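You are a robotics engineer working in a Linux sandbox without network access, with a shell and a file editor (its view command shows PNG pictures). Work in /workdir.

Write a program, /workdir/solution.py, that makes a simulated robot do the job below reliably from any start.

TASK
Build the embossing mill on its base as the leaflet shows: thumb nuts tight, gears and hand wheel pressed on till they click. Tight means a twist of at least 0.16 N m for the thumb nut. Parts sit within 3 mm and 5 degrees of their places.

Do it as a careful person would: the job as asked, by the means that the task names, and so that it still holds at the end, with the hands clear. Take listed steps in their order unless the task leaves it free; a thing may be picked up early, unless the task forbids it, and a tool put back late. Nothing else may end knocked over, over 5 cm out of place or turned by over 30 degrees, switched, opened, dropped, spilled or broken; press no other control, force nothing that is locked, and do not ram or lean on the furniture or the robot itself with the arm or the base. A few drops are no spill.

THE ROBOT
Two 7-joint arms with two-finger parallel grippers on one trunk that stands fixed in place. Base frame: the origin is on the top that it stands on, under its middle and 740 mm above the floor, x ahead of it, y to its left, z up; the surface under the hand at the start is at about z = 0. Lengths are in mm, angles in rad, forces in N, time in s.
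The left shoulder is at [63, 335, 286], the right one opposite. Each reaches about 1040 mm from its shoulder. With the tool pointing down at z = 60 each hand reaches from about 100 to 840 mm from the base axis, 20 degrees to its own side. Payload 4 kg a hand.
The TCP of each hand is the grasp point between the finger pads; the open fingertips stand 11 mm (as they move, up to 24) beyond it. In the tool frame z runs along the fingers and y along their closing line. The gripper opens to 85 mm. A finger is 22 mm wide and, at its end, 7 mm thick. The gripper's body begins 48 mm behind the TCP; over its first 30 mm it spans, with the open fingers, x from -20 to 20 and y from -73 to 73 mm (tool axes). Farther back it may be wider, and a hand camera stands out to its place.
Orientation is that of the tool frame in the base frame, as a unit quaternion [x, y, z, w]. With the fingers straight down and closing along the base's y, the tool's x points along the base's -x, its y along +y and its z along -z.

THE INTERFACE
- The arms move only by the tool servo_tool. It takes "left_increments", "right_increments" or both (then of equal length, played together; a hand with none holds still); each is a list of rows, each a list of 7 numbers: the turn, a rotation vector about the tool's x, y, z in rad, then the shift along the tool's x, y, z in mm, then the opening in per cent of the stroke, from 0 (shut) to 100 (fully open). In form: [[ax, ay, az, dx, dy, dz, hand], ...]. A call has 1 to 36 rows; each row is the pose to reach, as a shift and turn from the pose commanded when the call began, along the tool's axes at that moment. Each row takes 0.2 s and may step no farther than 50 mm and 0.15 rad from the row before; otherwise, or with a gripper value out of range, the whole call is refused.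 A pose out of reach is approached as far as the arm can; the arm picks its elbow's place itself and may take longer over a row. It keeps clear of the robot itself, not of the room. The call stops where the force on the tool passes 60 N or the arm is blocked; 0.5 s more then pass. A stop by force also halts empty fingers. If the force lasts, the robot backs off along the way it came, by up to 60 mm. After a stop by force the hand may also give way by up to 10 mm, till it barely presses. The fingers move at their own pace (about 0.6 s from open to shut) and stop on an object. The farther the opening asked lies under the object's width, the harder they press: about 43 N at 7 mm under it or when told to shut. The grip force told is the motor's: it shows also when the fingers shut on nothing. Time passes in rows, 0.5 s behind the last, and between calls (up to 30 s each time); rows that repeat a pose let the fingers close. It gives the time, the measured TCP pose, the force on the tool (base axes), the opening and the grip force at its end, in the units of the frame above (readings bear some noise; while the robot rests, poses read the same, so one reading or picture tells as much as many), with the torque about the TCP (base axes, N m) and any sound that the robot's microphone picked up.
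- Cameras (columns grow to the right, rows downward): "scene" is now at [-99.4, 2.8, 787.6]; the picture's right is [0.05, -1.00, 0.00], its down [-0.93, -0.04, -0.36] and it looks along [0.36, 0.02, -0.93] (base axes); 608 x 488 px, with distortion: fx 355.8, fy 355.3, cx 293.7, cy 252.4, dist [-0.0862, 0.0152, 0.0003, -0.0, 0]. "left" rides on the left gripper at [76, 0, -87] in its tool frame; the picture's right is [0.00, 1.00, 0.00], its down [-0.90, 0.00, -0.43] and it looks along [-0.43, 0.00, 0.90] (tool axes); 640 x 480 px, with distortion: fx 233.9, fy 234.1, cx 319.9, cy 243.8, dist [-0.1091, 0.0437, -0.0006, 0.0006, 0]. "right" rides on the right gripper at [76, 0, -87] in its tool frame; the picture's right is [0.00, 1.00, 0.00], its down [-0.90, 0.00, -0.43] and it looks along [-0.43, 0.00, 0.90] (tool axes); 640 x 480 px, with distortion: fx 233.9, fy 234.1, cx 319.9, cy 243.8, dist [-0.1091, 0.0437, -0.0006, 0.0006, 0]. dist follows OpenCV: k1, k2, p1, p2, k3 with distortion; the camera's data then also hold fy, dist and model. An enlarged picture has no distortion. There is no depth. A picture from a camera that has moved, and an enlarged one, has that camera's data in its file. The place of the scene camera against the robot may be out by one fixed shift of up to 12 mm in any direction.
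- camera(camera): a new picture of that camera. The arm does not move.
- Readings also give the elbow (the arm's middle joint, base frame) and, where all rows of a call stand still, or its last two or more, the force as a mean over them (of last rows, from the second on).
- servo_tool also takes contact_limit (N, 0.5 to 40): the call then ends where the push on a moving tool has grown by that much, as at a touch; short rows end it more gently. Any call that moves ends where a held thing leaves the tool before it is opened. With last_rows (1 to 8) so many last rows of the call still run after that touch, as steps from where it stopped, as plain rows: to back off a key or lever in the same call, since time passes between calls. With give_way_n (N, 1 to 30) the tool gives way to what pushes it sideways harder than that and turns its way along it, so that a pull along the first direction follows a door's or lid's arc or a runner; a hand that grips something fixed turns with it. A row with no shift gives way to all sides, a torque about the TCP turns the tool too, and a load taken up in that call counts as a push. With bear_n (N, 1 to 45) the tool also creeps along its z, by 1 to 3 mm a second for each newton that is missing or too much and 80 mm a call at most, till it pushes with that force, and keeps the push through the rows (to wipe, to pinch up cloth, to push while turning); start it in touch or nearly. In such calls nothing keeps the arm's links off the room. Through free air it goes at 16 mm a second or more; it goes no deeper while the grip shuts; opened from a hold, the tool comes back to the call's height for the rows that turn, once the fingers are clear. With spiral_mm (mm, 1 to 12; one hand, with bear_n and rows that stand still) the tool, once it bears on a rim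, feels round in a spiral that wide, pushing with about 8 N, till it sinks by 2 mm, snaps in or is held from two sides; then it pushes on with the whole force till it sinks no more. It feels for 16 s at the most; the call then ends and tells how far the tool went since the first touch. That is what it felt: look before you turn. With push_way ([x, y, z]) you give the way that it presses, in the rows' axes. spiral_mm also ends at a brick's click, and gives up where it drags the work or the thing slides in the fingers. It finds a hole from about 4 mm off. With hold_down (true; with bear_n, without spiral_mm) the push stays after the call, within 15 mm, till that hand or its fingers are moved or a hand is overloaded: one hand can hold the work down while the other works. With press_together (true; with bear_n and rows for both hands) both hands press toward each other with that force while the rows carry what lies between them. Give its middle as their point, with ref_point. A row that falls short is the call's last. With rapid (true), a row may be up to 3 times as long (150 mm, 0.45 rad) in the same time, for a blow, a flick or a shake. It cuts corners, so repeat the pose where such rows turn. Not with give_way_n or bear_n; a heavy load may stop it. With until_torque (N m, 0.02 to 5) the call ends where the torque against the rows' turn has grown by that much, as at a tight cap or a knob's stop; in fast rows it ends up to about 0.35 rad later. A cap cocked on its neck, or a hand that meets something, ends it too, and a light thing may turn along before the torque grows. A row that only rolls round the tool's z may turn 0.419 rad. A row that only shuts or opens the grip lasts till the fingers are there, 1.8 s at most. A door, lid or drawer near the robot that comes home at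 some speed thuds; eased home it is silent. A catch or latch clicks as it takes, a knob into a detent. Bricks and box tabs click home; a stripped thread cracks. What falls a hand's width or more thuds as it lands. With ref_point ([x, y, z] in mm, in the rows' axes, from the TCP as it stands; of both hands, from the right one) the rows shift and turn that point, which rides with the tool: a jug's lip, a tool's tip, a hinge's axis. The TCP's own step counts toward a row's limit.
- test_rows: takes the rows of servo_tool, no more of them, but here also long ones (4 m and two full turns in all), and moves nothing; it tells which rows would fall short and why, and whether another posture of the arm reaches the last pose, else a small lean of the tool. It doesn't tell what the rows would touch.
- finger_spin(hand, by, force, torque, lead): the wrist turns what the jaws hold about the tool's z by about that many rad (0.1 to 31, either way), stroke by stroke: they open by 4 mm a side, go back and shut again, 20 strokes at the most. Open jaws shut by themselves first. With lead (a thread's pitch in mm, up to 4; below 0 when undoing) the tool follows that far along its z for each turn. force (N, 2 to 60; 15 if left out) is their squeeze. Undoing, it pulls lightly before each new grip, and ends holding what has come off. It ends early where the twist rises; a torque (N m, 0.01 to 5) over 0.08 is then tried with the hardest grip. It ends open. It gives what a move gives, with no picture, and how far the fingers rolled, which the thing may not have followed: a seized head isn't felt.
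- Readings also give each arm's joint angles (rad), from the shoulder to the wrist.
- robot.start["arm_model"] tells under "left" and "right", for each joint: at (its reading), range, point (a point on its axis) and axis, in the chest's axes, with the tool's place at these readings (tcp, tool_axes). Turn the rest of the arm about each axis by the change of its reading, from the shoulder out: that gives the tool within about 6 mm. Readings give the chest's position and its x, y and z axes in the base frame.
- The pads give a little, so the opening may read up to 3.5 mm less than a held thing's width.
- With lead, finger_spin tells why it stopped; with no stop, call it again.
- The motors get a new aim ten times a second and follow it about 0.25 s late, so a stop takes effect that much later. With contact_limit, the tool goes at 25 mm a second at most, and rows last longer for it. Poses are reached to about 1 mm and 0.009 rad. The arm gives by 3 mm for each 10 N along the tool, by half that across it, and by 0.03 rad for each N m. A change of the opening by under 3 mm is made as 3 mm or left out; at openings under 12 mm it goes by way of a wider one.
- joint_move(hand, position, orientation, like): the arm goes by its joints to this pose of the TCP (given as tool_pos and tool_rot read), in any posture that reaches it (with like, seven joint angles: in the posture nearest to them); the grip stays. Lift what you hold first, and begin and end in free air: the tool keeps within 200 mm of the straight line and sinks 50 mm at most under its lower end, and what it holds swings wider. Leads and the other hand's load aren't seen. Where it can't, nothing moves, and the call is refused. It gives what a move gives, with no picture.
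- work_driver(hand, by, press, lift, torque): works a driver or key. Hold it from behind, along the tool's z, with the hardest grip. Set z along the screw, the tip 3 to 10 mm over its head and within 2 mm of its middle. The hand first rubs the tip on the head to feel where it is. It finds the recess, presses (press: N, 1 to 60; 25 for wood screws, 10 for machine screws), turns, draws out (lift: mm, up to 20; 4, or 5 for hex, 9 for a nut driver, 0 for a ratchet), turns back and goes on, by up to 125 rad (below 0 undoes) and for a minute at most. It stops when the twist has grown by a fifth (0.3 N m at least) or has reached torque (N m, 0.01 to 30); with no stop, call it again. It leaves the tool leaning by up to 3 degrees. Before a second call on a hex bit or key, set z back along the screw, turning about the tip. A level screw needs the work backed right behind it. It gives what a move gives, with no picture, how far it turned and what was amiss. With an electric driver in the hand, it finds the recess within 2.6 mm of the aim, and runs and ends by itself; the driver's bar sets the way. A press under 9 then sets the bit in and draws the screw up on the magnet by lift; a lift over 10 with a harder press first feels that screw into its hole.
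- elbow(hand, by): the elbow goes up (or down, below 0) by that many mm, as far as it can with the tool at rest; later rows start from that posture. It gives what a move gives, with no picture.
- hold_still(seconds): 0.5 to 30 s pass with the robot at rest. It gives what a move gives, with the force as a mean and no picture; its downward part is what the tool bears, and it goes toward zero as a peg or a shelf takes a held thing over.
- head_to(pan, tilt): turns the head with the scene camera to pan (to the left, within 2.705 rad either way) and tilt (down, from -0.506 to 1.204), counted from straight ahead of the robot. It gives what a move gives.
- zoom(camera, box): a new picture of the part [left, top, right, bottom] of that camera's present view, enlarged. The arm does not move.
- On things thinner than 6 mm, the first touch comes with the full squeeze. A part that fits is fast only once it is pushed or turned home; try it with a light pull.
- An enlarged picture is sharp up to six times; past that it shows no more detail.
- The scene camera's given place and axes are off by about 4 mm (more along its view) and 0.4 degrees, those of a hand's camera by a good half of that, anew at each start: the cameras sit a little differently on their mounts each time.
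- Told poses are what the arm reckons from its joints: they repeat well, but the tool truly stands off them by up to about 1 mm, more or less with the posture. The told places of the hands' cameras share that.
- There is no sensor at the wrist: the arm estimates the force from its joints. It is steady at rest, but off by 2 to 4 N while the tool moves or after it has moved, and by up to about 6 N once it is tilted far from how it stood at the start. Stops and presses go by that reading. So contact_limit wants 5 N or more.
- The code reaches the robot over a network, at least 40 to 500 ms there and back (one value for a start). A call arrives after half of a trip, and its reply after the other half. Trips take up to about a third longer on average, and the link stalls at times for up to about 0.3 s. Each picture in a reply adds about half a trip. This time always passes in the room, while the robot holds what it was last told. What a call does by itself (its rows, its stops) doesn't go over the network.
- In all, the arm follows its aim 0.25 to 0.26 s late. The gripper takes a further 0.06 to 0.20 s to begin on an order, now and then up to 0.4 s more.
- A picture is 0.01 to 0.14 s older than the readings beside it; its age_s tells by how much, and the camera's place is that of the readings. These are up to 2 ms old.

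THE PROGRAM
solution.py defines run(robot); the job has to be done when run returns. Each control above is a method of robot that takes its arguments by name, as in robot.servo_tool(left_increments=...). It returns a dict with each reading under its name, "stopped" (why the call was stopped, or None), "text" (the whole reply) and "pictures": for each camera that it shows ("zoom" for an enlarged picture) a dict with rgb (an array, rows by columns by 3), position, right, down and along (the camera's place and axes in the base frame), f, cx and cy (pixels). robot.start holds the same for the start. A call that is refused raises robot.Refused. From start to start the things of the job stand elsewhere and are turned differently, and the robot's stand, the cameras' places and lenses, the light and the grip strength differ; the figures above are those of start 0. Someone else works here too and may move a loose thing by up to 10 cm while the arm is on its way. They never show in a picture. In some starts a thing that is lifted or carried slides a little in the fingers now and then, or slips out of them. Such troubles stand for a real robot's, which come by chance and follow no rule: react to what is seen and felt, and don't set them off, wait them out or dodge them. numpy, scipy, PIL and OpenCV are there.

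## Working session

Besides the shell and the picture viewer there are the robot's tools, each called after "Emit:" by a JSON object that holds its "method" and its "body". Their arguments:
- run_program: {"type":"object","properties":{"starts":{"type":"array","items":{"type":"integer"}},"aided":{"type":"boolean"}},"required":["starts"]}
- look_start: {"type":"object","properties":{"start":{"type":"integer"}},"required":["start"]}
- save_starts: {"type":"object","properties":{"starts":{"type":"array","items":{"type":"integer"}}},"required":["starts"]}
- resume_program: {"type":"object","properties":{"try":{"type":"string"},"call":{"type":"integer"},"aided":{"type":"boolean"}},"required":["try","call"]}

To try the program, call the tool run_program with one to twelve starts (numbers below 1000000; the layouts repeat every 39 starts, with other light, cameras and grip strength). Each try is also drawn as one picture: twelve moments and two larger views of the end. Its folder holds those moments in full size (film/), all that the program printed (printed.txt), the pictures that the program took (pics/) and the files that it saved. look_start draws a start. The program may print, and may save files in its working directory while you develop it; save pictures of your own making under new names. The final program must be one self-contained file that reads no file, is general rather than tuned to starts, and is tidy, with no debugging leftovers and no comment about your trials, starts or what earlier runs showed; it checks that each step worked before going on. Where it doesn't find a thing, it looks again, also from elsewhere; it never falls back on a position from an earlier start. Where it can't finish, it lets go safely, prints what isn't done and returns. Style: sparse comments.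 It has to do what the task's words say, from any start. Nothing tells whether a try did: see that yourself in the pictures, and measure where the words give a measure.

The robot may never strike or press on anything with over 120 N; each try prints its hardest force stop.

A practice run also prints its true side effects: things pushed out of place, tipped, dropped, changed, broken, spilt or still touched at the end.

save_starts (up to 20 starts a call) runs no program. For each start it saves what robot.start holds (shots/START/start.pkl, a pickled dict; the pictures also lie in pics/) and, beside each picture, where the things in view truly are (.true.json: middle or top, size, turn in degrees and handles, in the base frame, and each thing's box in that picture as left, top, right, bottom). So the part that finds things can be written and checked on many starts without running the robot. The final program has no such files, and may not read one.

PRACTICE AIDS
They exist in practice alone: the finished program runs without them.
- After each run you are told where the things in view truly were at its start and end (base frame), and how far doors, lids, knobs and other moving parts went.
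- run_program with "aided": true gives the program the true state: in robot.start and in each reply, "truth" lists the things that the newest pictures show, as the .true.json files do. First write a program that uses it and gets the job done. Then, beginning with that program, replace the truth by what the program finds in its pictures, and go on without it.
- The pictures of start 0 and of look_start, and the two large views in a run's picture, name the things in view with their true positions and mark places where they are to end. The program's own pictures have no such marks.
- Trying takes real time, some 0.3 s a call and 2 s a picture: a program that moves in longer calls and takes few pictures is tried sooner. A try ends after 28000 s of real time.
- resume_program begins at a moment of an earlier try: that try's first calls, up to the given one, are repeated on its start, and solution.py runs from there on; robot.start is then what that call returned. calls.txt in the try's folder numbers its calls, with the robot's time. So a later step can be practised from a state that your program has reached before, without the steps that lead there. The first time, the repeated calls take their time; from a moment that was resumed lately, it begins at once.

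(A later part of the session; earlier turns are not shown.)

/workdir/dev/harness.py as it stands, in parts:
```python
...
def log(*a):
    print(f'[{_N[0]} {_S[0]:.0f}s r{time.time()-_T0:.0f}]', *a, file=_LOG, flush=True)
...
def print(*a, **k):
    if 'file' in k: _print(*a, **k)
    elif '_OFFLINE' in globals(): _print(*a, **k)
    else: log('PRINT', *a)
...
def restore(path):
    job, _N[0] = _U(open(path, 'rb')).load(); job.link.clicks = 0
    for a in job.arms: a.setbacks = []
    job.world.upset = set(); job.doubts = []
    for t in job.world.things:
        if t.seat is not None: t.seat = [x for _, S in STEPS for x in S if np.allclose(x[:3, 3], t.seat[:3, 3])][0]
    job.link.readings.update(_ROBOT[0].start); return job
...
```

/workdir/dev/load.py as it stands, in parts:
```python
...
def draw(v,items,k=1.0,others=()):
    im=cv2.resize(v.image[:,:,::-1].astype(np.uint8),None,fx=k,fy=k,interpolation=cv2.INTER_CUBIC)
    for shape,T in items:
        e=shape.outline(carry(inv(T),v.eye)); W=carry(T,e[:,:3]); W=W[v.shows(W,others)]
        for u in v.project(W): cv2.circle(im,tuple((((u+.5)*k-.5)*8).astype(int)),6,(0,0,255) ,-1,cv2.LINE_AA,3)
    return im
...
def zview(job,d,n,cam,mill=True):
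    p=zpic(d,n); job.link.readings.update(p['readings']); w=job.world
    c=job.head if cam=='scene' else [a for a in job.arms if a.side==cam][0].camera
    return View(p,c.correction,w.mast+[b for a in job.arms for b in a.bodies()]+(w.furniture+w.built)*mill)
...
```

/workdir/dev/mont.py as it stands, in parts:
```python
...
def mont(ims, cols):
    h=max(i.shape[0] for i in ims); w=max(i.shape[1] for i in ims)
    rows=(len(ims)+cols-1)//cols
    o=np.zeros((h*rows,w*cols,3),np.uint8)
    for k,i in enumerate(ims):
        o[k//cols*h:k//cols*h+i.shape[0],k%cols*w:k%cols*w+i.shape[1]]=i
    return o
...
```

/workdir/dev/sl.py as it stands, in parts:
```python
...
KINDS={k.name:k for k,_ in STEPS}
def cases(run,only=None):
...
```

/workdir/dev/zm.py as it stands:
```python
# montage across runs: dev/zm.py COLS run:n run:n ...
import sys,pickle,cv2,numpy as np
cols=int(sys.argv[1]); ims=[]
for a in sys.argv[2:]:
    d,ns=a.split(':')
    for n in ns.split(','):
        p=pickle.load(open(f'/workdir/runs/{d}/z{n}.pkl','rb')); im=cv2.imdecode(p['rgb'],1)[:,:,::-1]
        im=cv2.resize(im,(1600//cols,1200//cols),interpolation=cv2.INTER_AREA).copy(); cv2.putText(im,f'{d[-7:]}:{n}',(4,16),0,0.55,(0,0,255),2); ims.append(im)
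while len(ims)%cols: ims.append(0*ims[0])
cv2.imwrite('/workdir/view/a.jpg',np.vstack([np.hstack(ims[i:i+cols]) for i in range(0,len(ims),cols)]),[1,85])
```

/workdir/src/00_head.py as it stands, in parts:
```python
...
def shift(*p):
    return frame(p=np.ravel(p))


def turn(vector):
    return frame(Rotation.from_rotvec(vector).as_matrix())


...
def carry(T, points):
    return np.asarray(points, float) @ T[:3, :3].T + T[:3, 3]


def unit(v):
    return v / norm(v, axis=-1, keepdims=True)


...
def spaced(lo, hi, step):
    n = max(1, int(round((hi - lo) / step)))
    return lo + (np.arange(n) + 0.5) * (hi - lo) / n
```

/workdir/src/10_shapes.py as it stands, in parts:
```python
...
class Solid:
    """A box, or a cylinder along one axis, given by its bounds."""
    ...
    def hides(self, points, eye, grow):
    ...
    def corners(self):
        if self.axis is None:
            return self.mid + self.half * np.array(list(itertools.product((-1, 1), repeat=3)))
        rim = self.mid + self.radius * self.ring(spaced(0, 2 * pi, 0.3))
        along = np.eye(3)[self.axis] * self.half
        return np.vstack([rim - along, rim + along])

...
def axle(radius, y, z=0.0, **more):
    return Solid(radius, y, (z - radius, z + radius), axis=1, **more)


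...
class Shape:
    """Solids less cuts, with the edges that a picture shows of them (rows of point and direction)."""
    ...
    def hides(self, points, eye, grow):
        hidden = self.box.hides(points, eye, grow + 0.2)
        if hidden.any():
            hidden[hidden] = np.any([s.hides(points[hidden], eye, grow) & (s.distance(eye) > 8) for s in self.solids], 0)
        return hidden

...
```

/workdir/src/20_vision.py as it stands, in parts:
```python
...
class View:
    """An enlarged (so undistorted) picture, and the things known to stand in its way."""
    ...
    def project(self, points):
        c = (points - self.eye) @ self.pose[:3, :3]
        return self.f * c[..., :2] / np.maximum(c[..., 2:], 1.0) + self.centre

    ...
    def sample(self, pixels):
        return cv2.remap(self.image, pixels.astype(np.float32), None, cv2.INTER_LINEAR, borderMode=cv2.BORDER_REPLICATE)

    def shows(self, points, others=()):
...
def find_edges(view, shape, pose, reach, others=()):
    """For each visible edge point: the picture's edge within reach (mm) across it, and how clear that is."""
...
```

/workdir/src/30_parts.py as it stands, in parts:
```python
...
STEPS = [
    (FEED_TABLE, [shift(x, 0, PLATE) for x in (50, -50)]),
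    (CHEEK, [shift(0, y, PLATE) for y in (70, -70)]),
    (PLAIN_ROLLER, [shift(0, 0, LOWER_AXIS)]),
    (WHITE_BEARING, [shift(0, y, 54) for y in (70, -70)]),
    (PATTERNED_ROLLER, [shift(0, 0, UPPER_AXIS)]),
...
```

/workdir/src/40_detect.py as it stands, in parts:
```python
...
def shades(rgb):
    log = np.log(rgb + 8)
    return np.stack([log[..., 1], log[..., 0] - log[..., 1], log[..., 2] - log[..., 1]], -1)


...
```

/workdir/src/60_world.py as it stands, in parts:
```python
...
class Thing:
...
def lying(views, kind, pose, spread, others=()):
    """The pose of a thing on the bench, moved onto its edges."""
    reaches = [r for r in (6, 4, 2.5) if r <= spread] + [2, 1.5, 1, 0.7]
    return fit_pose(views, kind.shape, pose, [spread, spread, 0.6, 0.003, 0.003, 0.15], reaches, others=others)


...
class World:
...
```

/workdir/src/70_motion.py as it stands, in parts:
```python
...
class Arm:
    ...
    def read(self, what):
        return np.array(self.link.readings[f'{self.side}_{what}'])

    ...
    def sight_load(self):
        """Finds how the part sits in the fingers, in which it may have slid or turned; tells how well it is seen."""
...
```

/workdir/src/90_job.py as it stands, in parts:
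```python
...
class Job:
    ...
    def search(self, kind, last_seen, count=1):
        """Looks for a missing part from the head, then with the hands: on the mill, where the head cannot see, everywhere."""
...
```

```bash
cd /workdir; for s in 63 64; do grep -n "patterned" runs/033_start$s/log.txt | cut -c1-100,100-2000 | grep -o "^[0-9]*:\[[^]]*\] [a-z_=]* \|('patterned roller'[^)]*)" | tr '\n' ' ' | sed 's/ \([0-9]*:\[\)/\n\1/g' | head -20; echo; done; wc -l /tmp/ups1.txt; grep '\*\*' /tmp/ups1.txt | cut -c1-220
```

```text
32:[31 56s r264] update  ('patterned roller', 496.9, 105.2, 21.4, 2, 'r0t0', 1.25)
167:[97 197s r510] update  ('patterned roller', 496.3, 117.7, 21.7, -179, 'r0t0', 1.28)
169:[98 197s r543] update  ('patterned roller', 496.4, 105.4, 21.8, 1, 'r0t0', 1.28)
227:[132 259s r720] update  ('patterned roller', 497.1, 105.2, 21.3, 2, 'r0t0', 1.29)
231:[135 281s r748] update  ('patterned roller', 496.6, 104.3, 21.2, 2, 'r0t0', 1.36)
289:[176 352s r925] ===== 
290:[176 352s r926] choose  ('patterned roller', 'left', 3.39, 'grasp', array([   0.  ,   -6.  ,   13.61,  127.28, -127.28,    0.01])
294:[179 358s r937] update  ('patterned roller', 495.1, 115.7, 21.0, -179, 'r0t0', 1.24)
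295:[179 358s r938] choose  ('patterned roller', 'left', 2.26, 'grasp', array([  0.  ,  -5.99,  13.62, 127.25, 127.25,  -0.06])
313:[191 382s r991] offset  ('patterned roller', 0.54, array([-0.34,  0.79,  0.28,  0.71, -0.  ,  0.09]) 
30:[29 54s r210] update  ('patterned roller', 444.6, 29.9, 21.3, 9, 'r0t0', 1.34)
328:[212 550s r1283] update  ('patterned roller', 444.9, 28.1, 20.9, 8, 'r0t0', 1.41)
386:[246 595s r1370] update  ('patterned roller', 444.7, 29.9, 21.3, 9, 'r0t0', 1.37)
390:[249 614s r1386] update  ('patterned roller', 444.1, 29.1, 21.3, 9, 'r0t0', 1.45)
412:[267 645s r1443] update  ('patterned roller', 444.8, 29.8, 21.5, 9, 'r0t0', 1.0)
459:[299 700s r1533] ===== 
460:[299 700s r1534] choose  ('patterned roller', 'left', 3.98, 'grasp', array([   0.  ,   -6.01,   13.61, -127.27,  127.27,    0.03])
464:[302 705s r1539] update  ('patterned roller', 443.9, 30.1, 20.9, 9, 'r0t0', 1.22)
465:[302 705s r1540] choose  ('patterned roller', 'left', 2.19, 'grasp', array([   0.  ,   -6.03,   13.63, -127.21,  127.21,    0.14])
479:[312 720s r1561] update  ('patterned roller', 445.9, 21.3, 15.7, 6, 'r0t0', 1.49)
487:[319 727s r1584] trace 
488:[319 727s r1585] choose  ('patterned roller', 'left', 3.51, 'grasp', array([  -0.  ,   -5.96,   17.63,  127.21, -127.21,    0.15])
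492:[322 742s r1597] update  ('patterned roller', 444.1, 33.4, 19.5, -174, 'r0t1', 1.29)
493:[322 742s r1597] choose  ('patterned roller', 'left', 2.41, 'grasp', array([ -0.  ,  -5.74,  13.79, 126.73, 126.73,  -1.2 ])
512:[335 768s r1647] offset  ('patterned roller', 0.67, array([-0.18,  0.89, -0.93,  1.09,  0.  , -0.12]) 
300 /tmp/ups1.txt
1269 L10 8:pattern r0 at[396. 137.] mill1 sh388 **no hand can take the patterned roller** S  67s
```

```bash
cd /workdir; export OMP_NUM_THREADS=1; python3 dev/zm.py 3 033_start63:179,135,183 033_start64:322,302,326; dev/l 033_start63 176 192 200 | head -24
```

```text
176 offset ('white bearing', 0.82, ([ 0.21, -0.09, -0.48, -0.02, -0.29, -0.1 ])) (1.8s)
176 RESULT True
176 CKPT p7 call 176
176 ===== 8 patterned roller
176 choose ('patterned roller', 'left', 3.39, 'grasp', ([ 0. , -6. , 13.61, 127.28, -127.28, 0.01]), 'tilt', 0, 'open', 47.2, 'rel', 0.0, ([ 0., 0., 94.])) (0.8s)
177 sv left 1 {'cl': 40} [303.6, 178.2, 212.0] gap 47.6 F [-1.2, 0.7, -0.6]  
178 sv left 15 {} [496.5, 104.9, 120.3] gap 47.6 F [-0.7, -0.6, -0.2]  
179 update 13 [('patterned roller', 495.1, 115.7, 21.0, -179, 'r0t0', 1.24)]
179 choose ('patterned roller', 'left', 2.26, 'grasp', ([ 0. , -5.99, 13.62, 127.25, 127.25, -0.06]), 'tilt', 0, 'open', 47.2, 'rel', 0.0, ([ 0., 0., 94.])) (1.3s)
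180 sv left 3 {} [495.1, 115.8, 66.6] gap 47.6 F [-1.2, -0.5, -0.3]  
181 sv left 1 {'cl': 9} [495.1, 115.2, 34.5] gap 47.6 F [-0.1, -0.5, -0.5]  
182 sv left 1 {'cl': 40} [495.0, 115.2, 34.6] gap 31.2 F [-0.3, -0.5, -0.2]  
183 sight_load 0.55 moved [-0.14 -0.17 -0.7 ] [-0. 0.51 -0.19] at [-0.14 -0.17 13.01]
184 sv left 33 {} [298.9, 104.7, 140.7] gap 31.2 F [-0.8, 0.5, -3.6]  
185 sight_load 0.66 moved [0.19 0.57 2.86] [-0.01 -2.46 0.16] at [ 0.05 0.41 15.87]
186 sight_seat (([-0.38, 0.33, 0.79, -0.03, -0. , 0.01]), 'part', ([ 1.39, -0. , 29.86, -2.61, 0.01, -0.26])) (3.3s)
187 sv left 3 {} [297.1, 104.3, 131.7] gap 31.2 F [-0.3, 0.6, -4.8]  
188 sv left 7 {'cl': 8} [298.0, 103.5, 110.5] gap 31.2 F [1.3, 0.9, -4.1]  
188 advance (True, (0.4, 5.5, 4, 8), 'part', ([ 0.48, -0.44, -0.06, -0.02, 0.01, -0.26])) (2.8s)
188 advance (True, (0.4, 5.5, 45, 15), 'part', ([ 0.48, -0.44, -0.06, -0.02, 0.01, -0.26])) (0.0s)
189 sv left 1 {'cl': 40} [298.1, 103.5, 110.8] gap 38.4 F [0.7, 0.4, -1.2]  
190 sv left 2 {} [297.6, 104.0, 145.2] gap 38.4 F [-1.3, 0.7, -0.5]  
191 offset ('patterned roller', 0.54, ([-0.34, 0.79, 0.28, 0.71, -0. , 0.09])) (1.6s)
191 RESULT True
```

View /workdir/view/a.jpg

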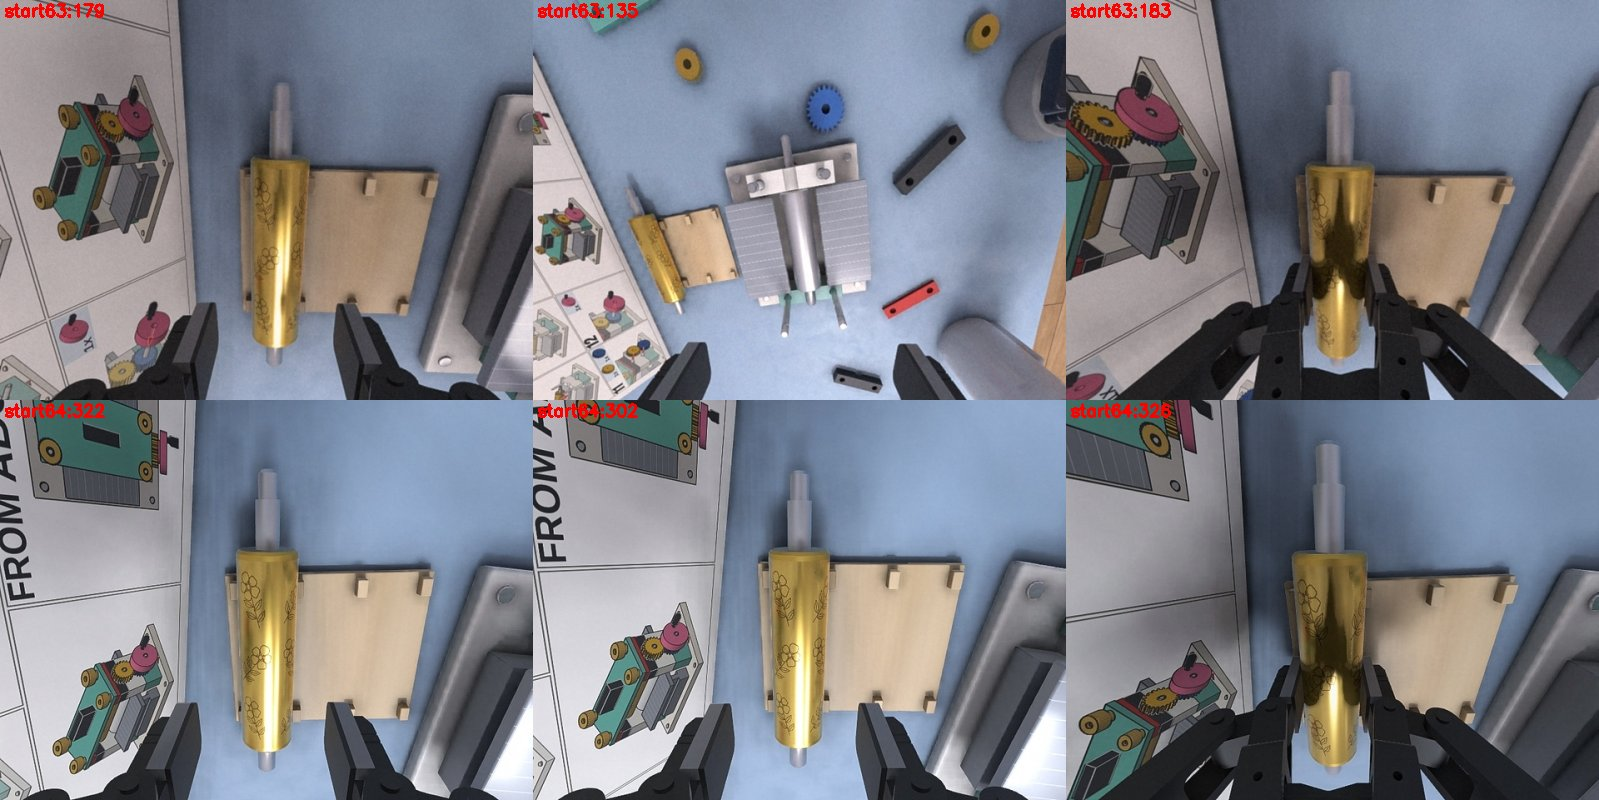

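```bash
cd /workdir; export OMP_NUM_THREADS=1; cat > /tmp/ro.py <<'EOF'
exec(open('/workdir/dev/sl.py').read().split("if __name__")[0])
import io
World.memory=[]; Thing.sure=5.0
_LOG=io.StringIO()
out=[]
def side_of(d,n):
    for l in open(f'{d}/log.txt'):
        if l.startswith(f'[{n} ') and '] zoom' in l: return l.split()[4]
for d in sorted(glob.glob('/workdir/runs/03[03]_start*')):
    run=d.split('/')[-1]
    if not os.path.exists(d+'/prepared.ck'): continue
    want=[]; step=0
    for l in open(d+'/log.txt'):
        m=re.search(r'===== (\d+)',l)
        if m: step=int(m[1])
        n=int(l[1:].split()[0]) if l[0]=='[' and l[1].isdigit() else None
        if '] update' in l:
            for m in re.finditer(r"\('(\w+ roller)', ([-\d.]+), ([-\d.]+), ([-\d.]+), ([-\d]+), '(\w+)', ([\d.]+)\)",l):
                k=KINDS[m[1]]; side=side_of(d,n)
                pose=shift(*map(float,m.groups()[1:4]))@turn(Z*np.radians(float(m[5])))@shift(-k.shape.mid)
                ns=range(n-5,n+1) if side=='scene' else [n]
                for q in ns:
                    if side_of(d,q)!=side: continue
                    try: job=restore(d+'/prepared.ck'); v=zview(job,d,q,side)
                    except Exception as e: continue
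                    if v.shows(carry(pose,[0*Z]))[0]:
                        out.append((run,q,side,k.name,v,lying([v],k,pose,2)))
        if '] sight_load' in l and step in (5,8): want.append(n)
    for dd,n,job,arm,p,l in cases(run,want) if want else ():
        V=[]
        def view(points=None,blockers=(),carrier=None): V.append(View(p,arm.camera.correction,blockers)); return V[-1]
        arm.camera.view=view; arm.sight_load(); out.append((run,n,'held',arm.load.kind.name,V[0],arm.load.pose))
res=[]
for run,n,side,name,v,pose in out:
    c=v.project(carry(pose,[130*Y,-130*Y])); lo=np.clip(c.min(0)-60,0,v.size-10).astype(int); hi=np.clip(c.max(0)+60,10,v.size).astype(int)
    hi=np.maximum(hi,lo+10)
    res.append((run,n,side,name,dict(pose=v.pose,f=v.f,centre=v.centre-lo,image=np.uint8(v.image[lo[1]:hi[1],lo[0]:hi[0]]+.5),blockers=[([(s.lo,s.hi,s.axis) for s in sh.solids],T) for sh,T in v.blockers]),pose))
pickle.dump(res,open('/tmp/ro.pkl','wb')); print(len(res),collections.Counter(r[2] for r in res))
EOF
time python3 /tmp/ro.py 2>&1 | tail -5
```

```text
281 Counter({'left': 92, 'held': 85, 'scene': 70, 'right': 34})
real	3m39.288s
user	3m37.670s
sys	0m1.132s
```

```bash
cd /workdir; export OMP_NUM_THREADS=1; cat > /tmp/ro2.py <<'EOF'
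exec(open('/workdir/dev/load.py').read())
KINDS={k.name:k for k,_ in STEPS}
res=pickle.load(open('/tmp/ro.pkl','rb'))
class Sh(Shape):
    def __init__(s,sol):
        s.solids=[Solid(*zip(lo,hi),axis=a,edged=False) for lo,hi,a in sol]; c=np.vstack([x.corners() for x in s.solids]); s.box=Solid(*zip(c.min(0),c.max(0)))
def mk(d):
    v=View.__new__(View); v.pose,v.f,v.centre,v.image=d['pose'],d['f'],d['centre'],np.float32(d['image']); v.size=np.array(v.image.shape[1::-1]); v.blockers=[(Sh(s),T) for s,T in d['blockers']]; return v
data=[(r[:4],mk(r[4]),r[5]) for r in res]
def mark(end): return Shape([axle(16.3,59,edged=False),axle(6,83,edged=False),axle(4.5,(-end,-83))])
M={'plain roller':mark(113),'patterned roller':mark(95)}
def on(v,shape,pose):
    *_,clear,offset,scale=find_edges(v,shape,pose,1.5)
    return np.sqrt(clear)*np.exp(-(offset/max(scale,1.3))**2),scale
if __name__=='__main__':
  for name in M:
    for cam in ('scene','hand','held'):
        R=[]
        for key,v,pose in data:
            if key[3]!=name or {'left':'hand','right':'hand'}.get(key[2],key[2])!=cam: continue
            (a,s),(b,_)=on(v,M[name],pose),on(v,M[name],pose@turn(Z*pi))
            R.append((key,a,b,s))
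        print(name,cam,len(R),'scale',np.percentile([r[3] for r in R],[0,50,100]))
        print(' own  ',np.sort([r[1].mean() for r in R if len(r[1])>8])); print(' other',np.sort([r[2].mean() for r in R if len(r[2])>8]))
        print(' vote ',np.sort([(r[1]-.45).sum()-(r[2]-.45).sum() for r in R]).round(1))
        print(' bad',[r[0][:2] for r in R if (r[1]-.45).sum()-(r[2]-.45).sum()<0])
EOF
time python3 /tmp/ro2.py
```

```text
plain roller scene 36 scale [0.76 1.17 1.24]
 own   [0.06 0.07 0.25 0.31 0.39 0.42 0.43 0.44 0.44 0.45 0.47 0.49 0.49 0.5  0.5  0.51 0.52 0.52 0.53 0.59 0.59 0.59 0.59 0.6  0.62 0.63 0.63 0.64 0.64 0.65 0.65 0.68 0.7  0.7 ]
 other [0.05 0.06 0.08 0.08 0.08 0.09 0.09 0.09 0.1  0.11 0.11 0.13 0.13 0.15 0.15 0.15 0.16 0.17 0.18 0.18 0.18 0.19 0.19 0.19 0.2  0.2  0.23 0.24 0.31 0.35 0.38 0.5  0.51 0.51]
 vote  [-11.3 -11.3 -10.5  -3.   -2.7   8.2   8.3   9.4  10.1  11.2  12.5  12.6  14.1  14.3  14.4  14.5  15.1  15.2  16.4  16.7  17.3  17.8  19.   20.   21.4  21.5  22.1  22.3  22.7  24.5  24.8  25.1  26.6
  27.6  29.8  30.9]
 bad [('030_start51', 24), ('030_start51', 27), ('030_start51', 47), ('030_start51', 50), ('033_start62', 28)]
plain roller hand 50 scale [0.66 1.24 1.97]
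 own   [0.17 0.2  0.23 0.32 0.34 0.37 0.38 0.4  0.41 0.42 0.44 0.44 0.45 0.46 0.46 0.49 0.5  0.5  0.51 0.52 0.52 0.53 0.54 0.55 0.56 0.57 0.57 0.58 0.59 0.59 0.6  0.6  0.61 0.63 0.64 0.66 0.66 0.69 0.72
 0.72 0.73 0.89]
 other [0.07 0.08 0.08 0.08 0.08 0.08 0.09 0.09 0.09 0.1  0.1  0.1  0.11 0.11 0.11 0.12 0.13 0.13 0.14 0.14 0.14 0.14 0.14 0.15 0.15 0.16 0.16 0.16 0.16 0.17 0.17 0.18 0.19 0.19 0.2  0.2  0.2  0.2  0.2
 0.21 0.22 0.22 0.22 0.24 0.24 0.28 0.28 0.3  0.53]
 vote  [-7.4 -4.2  0.9  3.6  4.1  4.3  5.3  8.5  9.1  9.1  9.2  9.5  9.6  9.6  9.7  9.7 10.1 10.4 10.7 11.1 11.2 11.3 11.6 12.3 13.6 13.9 14.  14.7 15.1 15.3 15.5 16.3 16.8 17.  17.2 18.1 18.2 18.9 19.8
 19.8 19.9 20.4 20.5 20.6 21.1 21.3 23.1 23.1 25.3 33.2]
 bad [('033_start42', 103), ('033_start61', 150)]
plain roller held 42 scale [1.81 1.91 2.05]
 own   [0.36 0.38 0.39 0.39 0.41 0.43 0.51 0.52 0.53 0.53 0.54 0.55 0.56 0.57 0.57 0.58 0.58 0.6  0.6  0.63 0.63 0.63 0.63 0.64 0.64 0.65 0.66 0.67 0.67 0.67 0.68 0.7  0.7  0.7  0.7  0.71 0.72 0.73 0.74
 0.76 0.78 0.88]
 other [0.07 0.08 0.09 0.1  0.1  0.1  0.1  0.1  0.11 0.11 0.12 0.12 0.13 0.13 0.13 0.14 0.15 0.15 0.16 0.19 0.2  0.2  0.21 0.23 0.23 0.23 0.23 0.24 0.26 0.3  0.32 0.33 0.33 0.34 0.37 0.4 ]
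 vote  [ 4.   4.   4.2  4.3  5.4  5.9  6.2  6.4  7.   7.4  9.2  9.8 10.5 10.5 10.7 10.9 10.9 11.2 12.  12.1 12.2 13.2 13.3 14.3 14.9 15.1 15.2 16.  16.1 16.2 16.7 16.9 17.5 17.7 17.8 17.9 17.9 18.9 20.2
 20.2 21.8 24.8]
 bad []
patterned roller scene 34 scale [1.1  1.12 1.18]
 own   [0.18 0.26 0.28 0.29 0.33 0.37 0.38 0.38 0.4  0.4  0.41 0.41 0.42 0.42 0.42 0.48 0.49 0.5  0.51 0.51 0.52 0.52 0.53 0.53 0.53 0.55 0.57 0.57 0.58 0.59 0.59 0.63 0.66 0.72]
 other [0.03 0.05 0.06 0.06 0.06 0.08 0.1  0.1  0.1  0.12 0.13 0.16 0.17 0.19 0.19 0.2  0.2  0.21 0.21 0.22 0.23 0.24 0.25 0.25 0.25 0.27 0.3  0.3  0.33 0.33 0.35 0.4  0.43 0.53]
 vote  [-3.7 -1.7 -1.7 -0.4  1.5  2.1  4.1  4.2  4.5  4.9  4.9  5.   5.8  5.8  6.   6.9  7.   7.6  7.7  8.3  8.4 10.2 10.7 11.3 11.8 12.3 12.4 13.1 13.2 13.4 15.3 15.5 17.3 19.2]
 bad [('033_start55', 32), ('033_start60', 30), ('033_start64', 28), ('033_start66', 33)]
patterned roller hand 76 scale [0.72 1.81 2.01]
 own   [0.11 0.12 0.15 0.15 0.18 0.18 0.22 0.23 0.24 0.25 0.26 0.27 0.31 0.33 0.37 0.37 0.39 0.44 0.45 0.47 0.47 0.47 0.48 0.49 0.49 0.51 0.51 0.52 0.53 0.53 0.55 0.55 0.55 0.56 0.58 0.59 0.59 0.59 0.6
 0.61 0.61 0.62 0.62 0.67 0.67 0.68 0.71 0.76 0.8 ]
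 other [0.05 0.07 0.08 0.08 0.09 0.09 0.09 0.09 0.1  0.1  0.1  0.11 0.12 0.12 0.12 0.12 0.12 0.13 0.13 0.13 0.14 0.14 0.14 0.14 0.15 0.16 0.16 0.16 0.17 0.17 0.18 0.19 0.19 0.19 0.2  0.21 0.22 0.22 0.24
 0.24 0.24 0.25 0.25 0.25 0.25 0.26 0.27 0.28 0.29 0.3  0.32 0.32 0.34 0.35 0.36 0.38 0.38 0.41 0.43 0.47 0.52 0.53 0.53 0.58 0.61 0.61 0.66 0.66 0.66 0.68]
 vote  [-13.2 -11.3  -9.6  -8.8  -8.4  -7.6  -6.9  -6.3  -5.7  -5.5  -3.7  -3.5  -3.   -1.7  -1.3  -1.   -0.9   0.8   1.    1.7   2.4   3.4   3.6   3.7   3.8   5.    5.4   5.4   5.6   5.7   5.9   6.2   6.5
   6.5   6.6   6.7   6.8   6.9   7.    7.6   7.7   7.7   7.9   8.1   8.3   8.3   8.4   8.7   8.7   8.7   8.8   9.    9.2   9.5   9.6   9.7   9.7  10.   10.1  10.2  10.5  11.5  11.5  11.6  11.6  12.2
  12.3  12.6  12.7  12.8  13.   13.2  14.8  15.   16.4  16.4]
 bad [('030_start51', 72), ('030_start51', 201), ('030_start52', 115), ('030_start54', 110), ('030_start57', 194), ('030_start58', 115), ('030_start58', 188), ('030_start72', 138), ('033_start42', 148), ('033_start55', 176), ('033_start61', 150), ('033_start63', 97), ('033_start64', 322), ('033_start66', 113), ('033_start66', 161), ('033_start68', 118), ('033_start70', 99)]
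patterned roller held 43 scale [1.9  1.99 2.1 ]
 own   [0.23 0.39 0.4  0.4  0.41 0.43 0.43 0.44 0.45 0.46 0.47 0.48 0.49 0.51 0.51 0.53 0.53 0.54 0.54 0.55 0.56 0.57 0.58 0.59 0.59 0.59 0.6  0.6  0.61 0.61 0.61 0.63 0.64 0.66 0.68 0.7  0.71 0.71 0.78
 0.86 0.87 0.9  0.94]
 other [0.06 0.06 0.06 0.06 0.07 0.07 0.08 0.08 0.09 0.09 0.1  0.1  0.11 0.11 0.11 0.11 0.11 0.12 0.12 0.17 0.17 0.17 0.17 0.21 0.22 0.24 0.25 0.26 0.26 0.28 0.28 0.29 0.3  0.31 0.31 0.32 0.34 0.4  0.41
 0.47 0.5  0.77 0.81]
 vote  [-8.7 -7.4 -5.6 -0.8  1.8  2.4  2.8  3.   3.5  4.6  4.7  5.2  5.6  6.8  7.1  8.3  8.4  8.6  8.6  8.7  9.3  9.4  9.6  9.9 10.1 10.2 10.3 10.5 10.6 10.7 11.4 11.4 11.7 11.8 12.3 12.8 13.1 14.5 15.3
 16.4 17.3 17.6 19.1]
 bad [('033_start42', 204), ('033_start63', 185), ('033_start64', 326), ('033_start64', 329)]
real	0m2.507s
user	0m2.170s
sys	0m0.207s
```

```bash
cd /workdir; export OMP_NUM_THREADS=1; cat > /tmp/ro3.py <<'EOF'
exec(open('/tmp/ro2.py').read().split("if __name__")[0])
# truth: the roller's stub direction is the majority over each run's views while it lies; at the seat it follows from the held one
th=0.37; R=[]
for key,v,pose in data:
    name=key[3]; (a,s),(b,_)=on(v,M[name],pose),on(v,M[name],pose@turn(Z*pi)); vote=(a-th).sum()-(b-th).sum()
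    R.append((key,v,pose if vote>0 else pose@turn(Z*pi),abs(vote),vote))
maj=collections.defaultdict(float)
for key,v,pose,a,_ in R:
    if pose[2,3]<40: maj[key[0],key[3]]+=a*pose[1,1]
bad=[r for r in R if (r[2][1,1]*maj[r[0][0],r[0][3]]<0 if r[2][2,3]<40 else r[4]<0)]
print(len(R),'wrong:',[(r[0],round(r[3],1)) for r in bad]); print(np.percentile([r[3] for r in R if r[0][2]=='held'],[0,5,10,50]))
ims=[]
for key,v,pose,a,_ in (bad+sorted([r for r in R if r[0][2]=='held'],key=lambda r:r[3]))[:12]:
    k=400/v.size.max(); im=draw(v,[(M[key[3]],pose)],k); im=cv2.copyMakeBorder(im,0,401-im.shape[0],0,401-im.shape[1],0); cv2.putText(im,f'{key[0][-2:]} {key[1]} {key[2]} {a:.1f}',(5,20),0,.6,(0,0,255),2); ims.append(im)
cv2.imwrite('/workdir/view/a.jpg',mont(ims,4),[1,90])
EOF
python3 /tmp/ro3.py
```

```text
281 wrong: [(('030_start47', 32, 'left', 'plain roller'), np.float64(2.4)), (('030_start47', 306, 'left', 'patterned roller'), np.float64(4.1)), (('030_start51', 201, 'left', 'patterned roller'), np.float64(4.0)), (('030_start57', 193, 'right', 'patterned roller'), np.float64(3.4)), (('030_start58', 115, 'right', 'patterned roller'), np.float64(3.3)), (('030_start59', 142, 'left', 'patterned roller'), np.float64(6.0)), (('030_start59', 143, 'left', 'patterned roller'), np.float64(9.2)), (('033_start55', 32, 'scene', 'patterned roller'), np.float64(4.3)), (('033_start55', 51, 'left', 'plain roller'), np.float64(6.0)), (('033_start55', 65, 'left', 'plain roller'), np.float64(4.3)), (('033_start60', 30, 'scene', 'patterned roller'), np.float64(1.5)), (('033_start60', 238, 'left', 'patterned roller'), np.float64(3.8)), (('033_start61', 150, 'left', 'plain roller'), np.float64(4.8)), (('033_start63', 179, 'left', 'patterned roller'), np.float64(1.8)), (('033_start63', 183, 'held',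 'patterned roller'), np.float64(4.4)), (('033_start63', 185, 'held', 'patterned roller'), np.float64(9.0)), (('033_start64', 28, 'scene', 'patterned roller'), np.float64(2.7)), (('033_start64', 329, 'held', 'patterned roller'), np.float64(7.7)), (('033_start66', 33, 'scene', 'patterned roller'), np.float64(1.7))]
[ 1.41  4.63  5.54 11.39]
```

View /workdir/view/a.jpg

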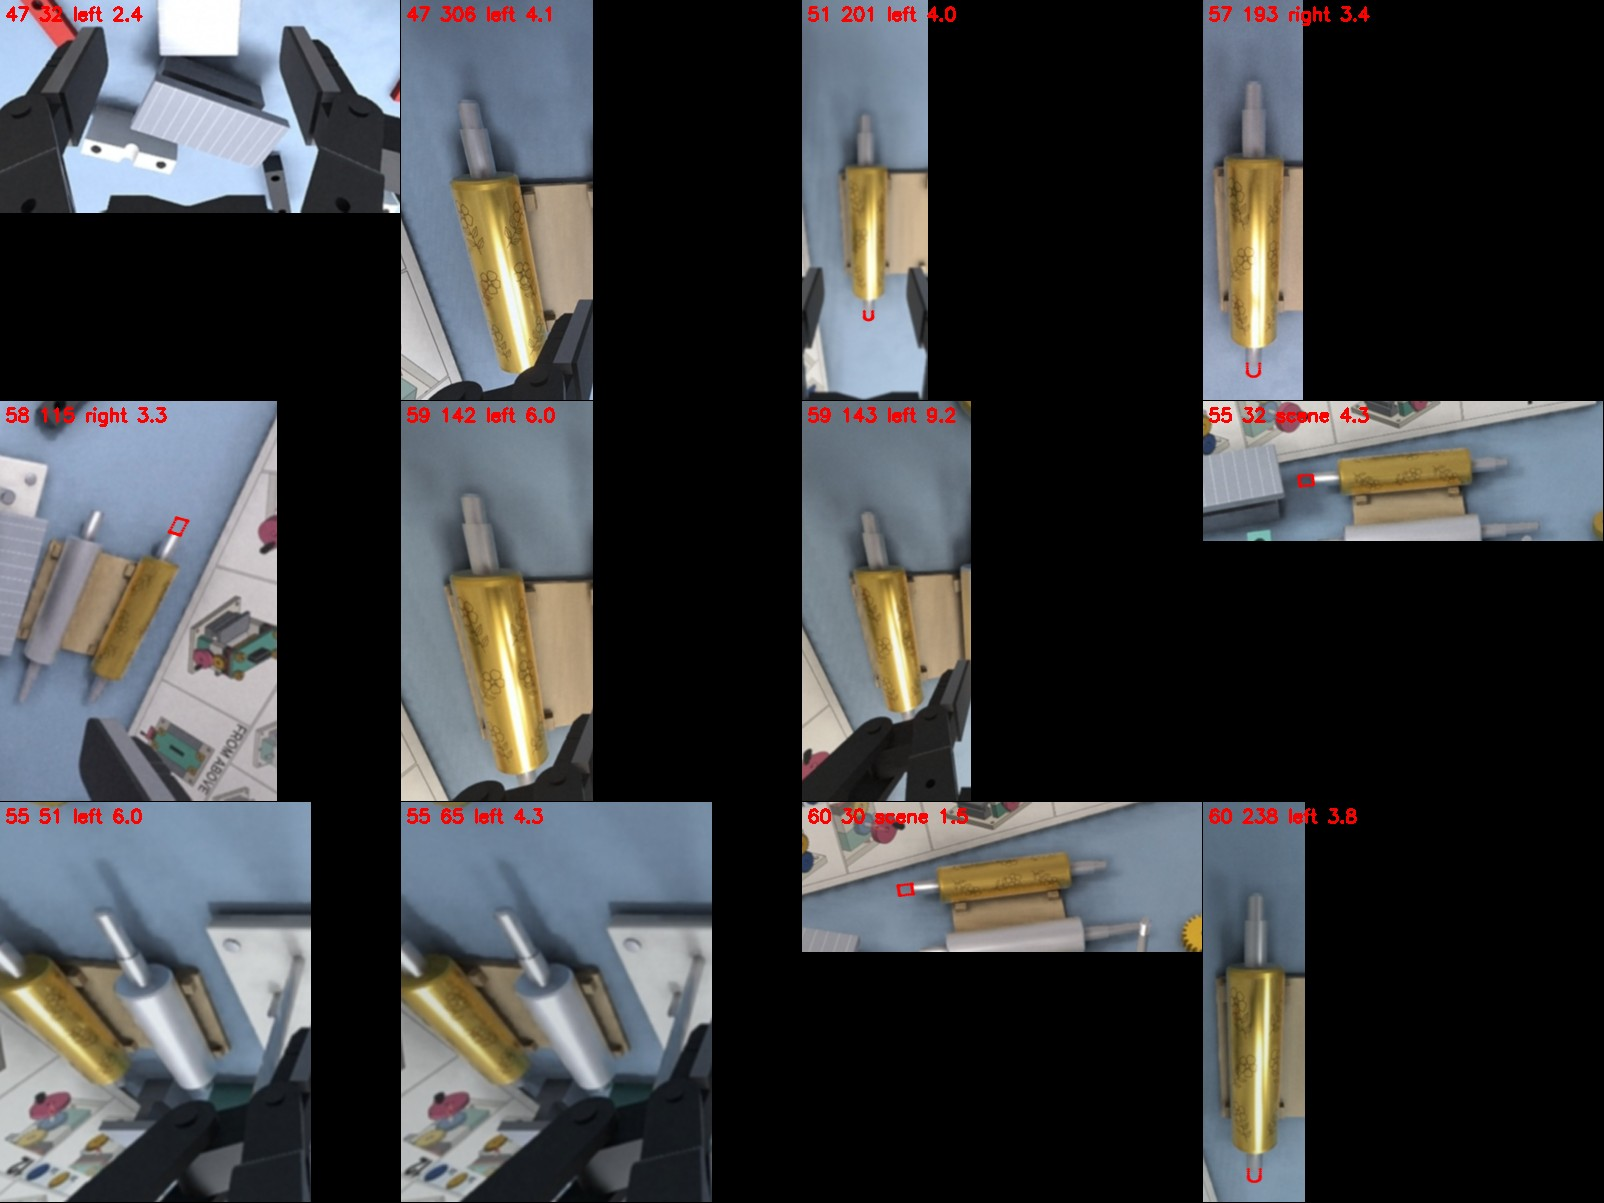

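```bash
cd /workdir; export OMP_NUM_THREADS=1; cat > /tmp/ro3.py <<'EOF'
exec(open('/tmp/ro2.py').read().split("if __name__")[0])
BARE=Shape([axle(16.3,59),axle(6,83)])
def stub_shown(view,pose,end):
    eye=carry(inv(pose),view.eye); across=unit(np.cross(Y,eye))
    def shade(ys,offsets,shape):
        points=(np.outer(ys,Y)[:,None]+np.outer(offsets,across)).reshape(-1,3)
        points=carry(pose,points[~shape.hides(eye+1.5*(points-eye),eye,0.5)])
        points=points[view.shows(points)]
        return np.median(shades(view.sample(view.project(points)[None]))[0],0)/(0.5,0.04,0.04) if len(points)>3 else None
    ys=-spaced(85,end+1,1.5)
    stub,beside,journal=shade(ys,(-2,0,2),BARE),shade(ys,(-12,-9,9,12),BARE),shade(-spaced(66,82,1.5),(-3,0,3),Shape([axle(16.3,59)]))
    if stub is None or beside is None or journal is None: return 0.
    return norm(stub-beside)-norm(stub-journal)
R=[]
for key,v,pose in data:
    end=113 if key[3][1]=='l' else 95; a,b=stub_shown(v,pose,end),stub_shown(v,pose@turn(Z*pi),end); vote=a-b
    R.append((key,v,pose if vote>0 else pose@turn(Z*pi),abs(vote),vote,(a,b) if vote>0 else (b,a)))
maj=collections.defaultdict(float)
for key,v,pose,a,*_ in R:
    if pose[2,3]<40: maj[key[0],key[3]]+=a*pose[1,1]
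bad=[r for r in R if r[3]>0 and (r[2][1,1]*maj[r[0][0],r[0][3]]<0 if r[2][2,3]<40 else r[4]<0)]
print(len(R),'wrong:',[(r[0],round(float(r[3]),1)) for r in bad])
for cam in ('scene','left','right','held'): print(cam,np.percentile([r[3] for r in R if r[0][2]==cam],[0,5,10,25,50,90]))
print('own',np.percentile([r[5][0] for r in R if r[5][0]],[0,2,5,10,50]),'other',np.percentile([r[5][1] for r in R if r[5][1]],[50,90,95,98,100]))
ims=[]
for key,v,pose,a,*_ in (bad+sorted([r for r in R if r[0][2]=='held'],key=lambda r:r[3]))[:12]:
    k=300/v.size.max(); im=draw(v,[(M[key[3]],pose)],k); im=cv2.copyMakeBorder(im,0,301-im.shape[0],0,301-im.shape[1],0); cv2.putText(im,f'{key[0][-2:]} {key[1]} {key[2]} {a:.1f}',(5,20),0,.6,(0,0,255),2); ims.append(im)
cv2.imwrite('/workdir/view/a.jpg',mont(ims,6),[1,90])
EOF
python3 /tmp/ro3.py
```

```text
281 wrong: [(('033_start63', 185, 'held', 'patterned roller'), 3.6), (('033_start64', 329, 'held', 'patterned roller'), 3.3)]
scene [2.6  3.39 4.28 4.98 5.89 7.81]
left [0.   3.12 3.47 3.96 6.6  7.53]
right [2.33 3.16 3.21 3.7  6.61 7.72]
held [1.18 2.96 3.18 3.58 3.89 4.23]
own [-0.52  0.98  1.29  1.64  3.72] other [-3.52 -2.62 -2.24 -1.49 -0.48]
```

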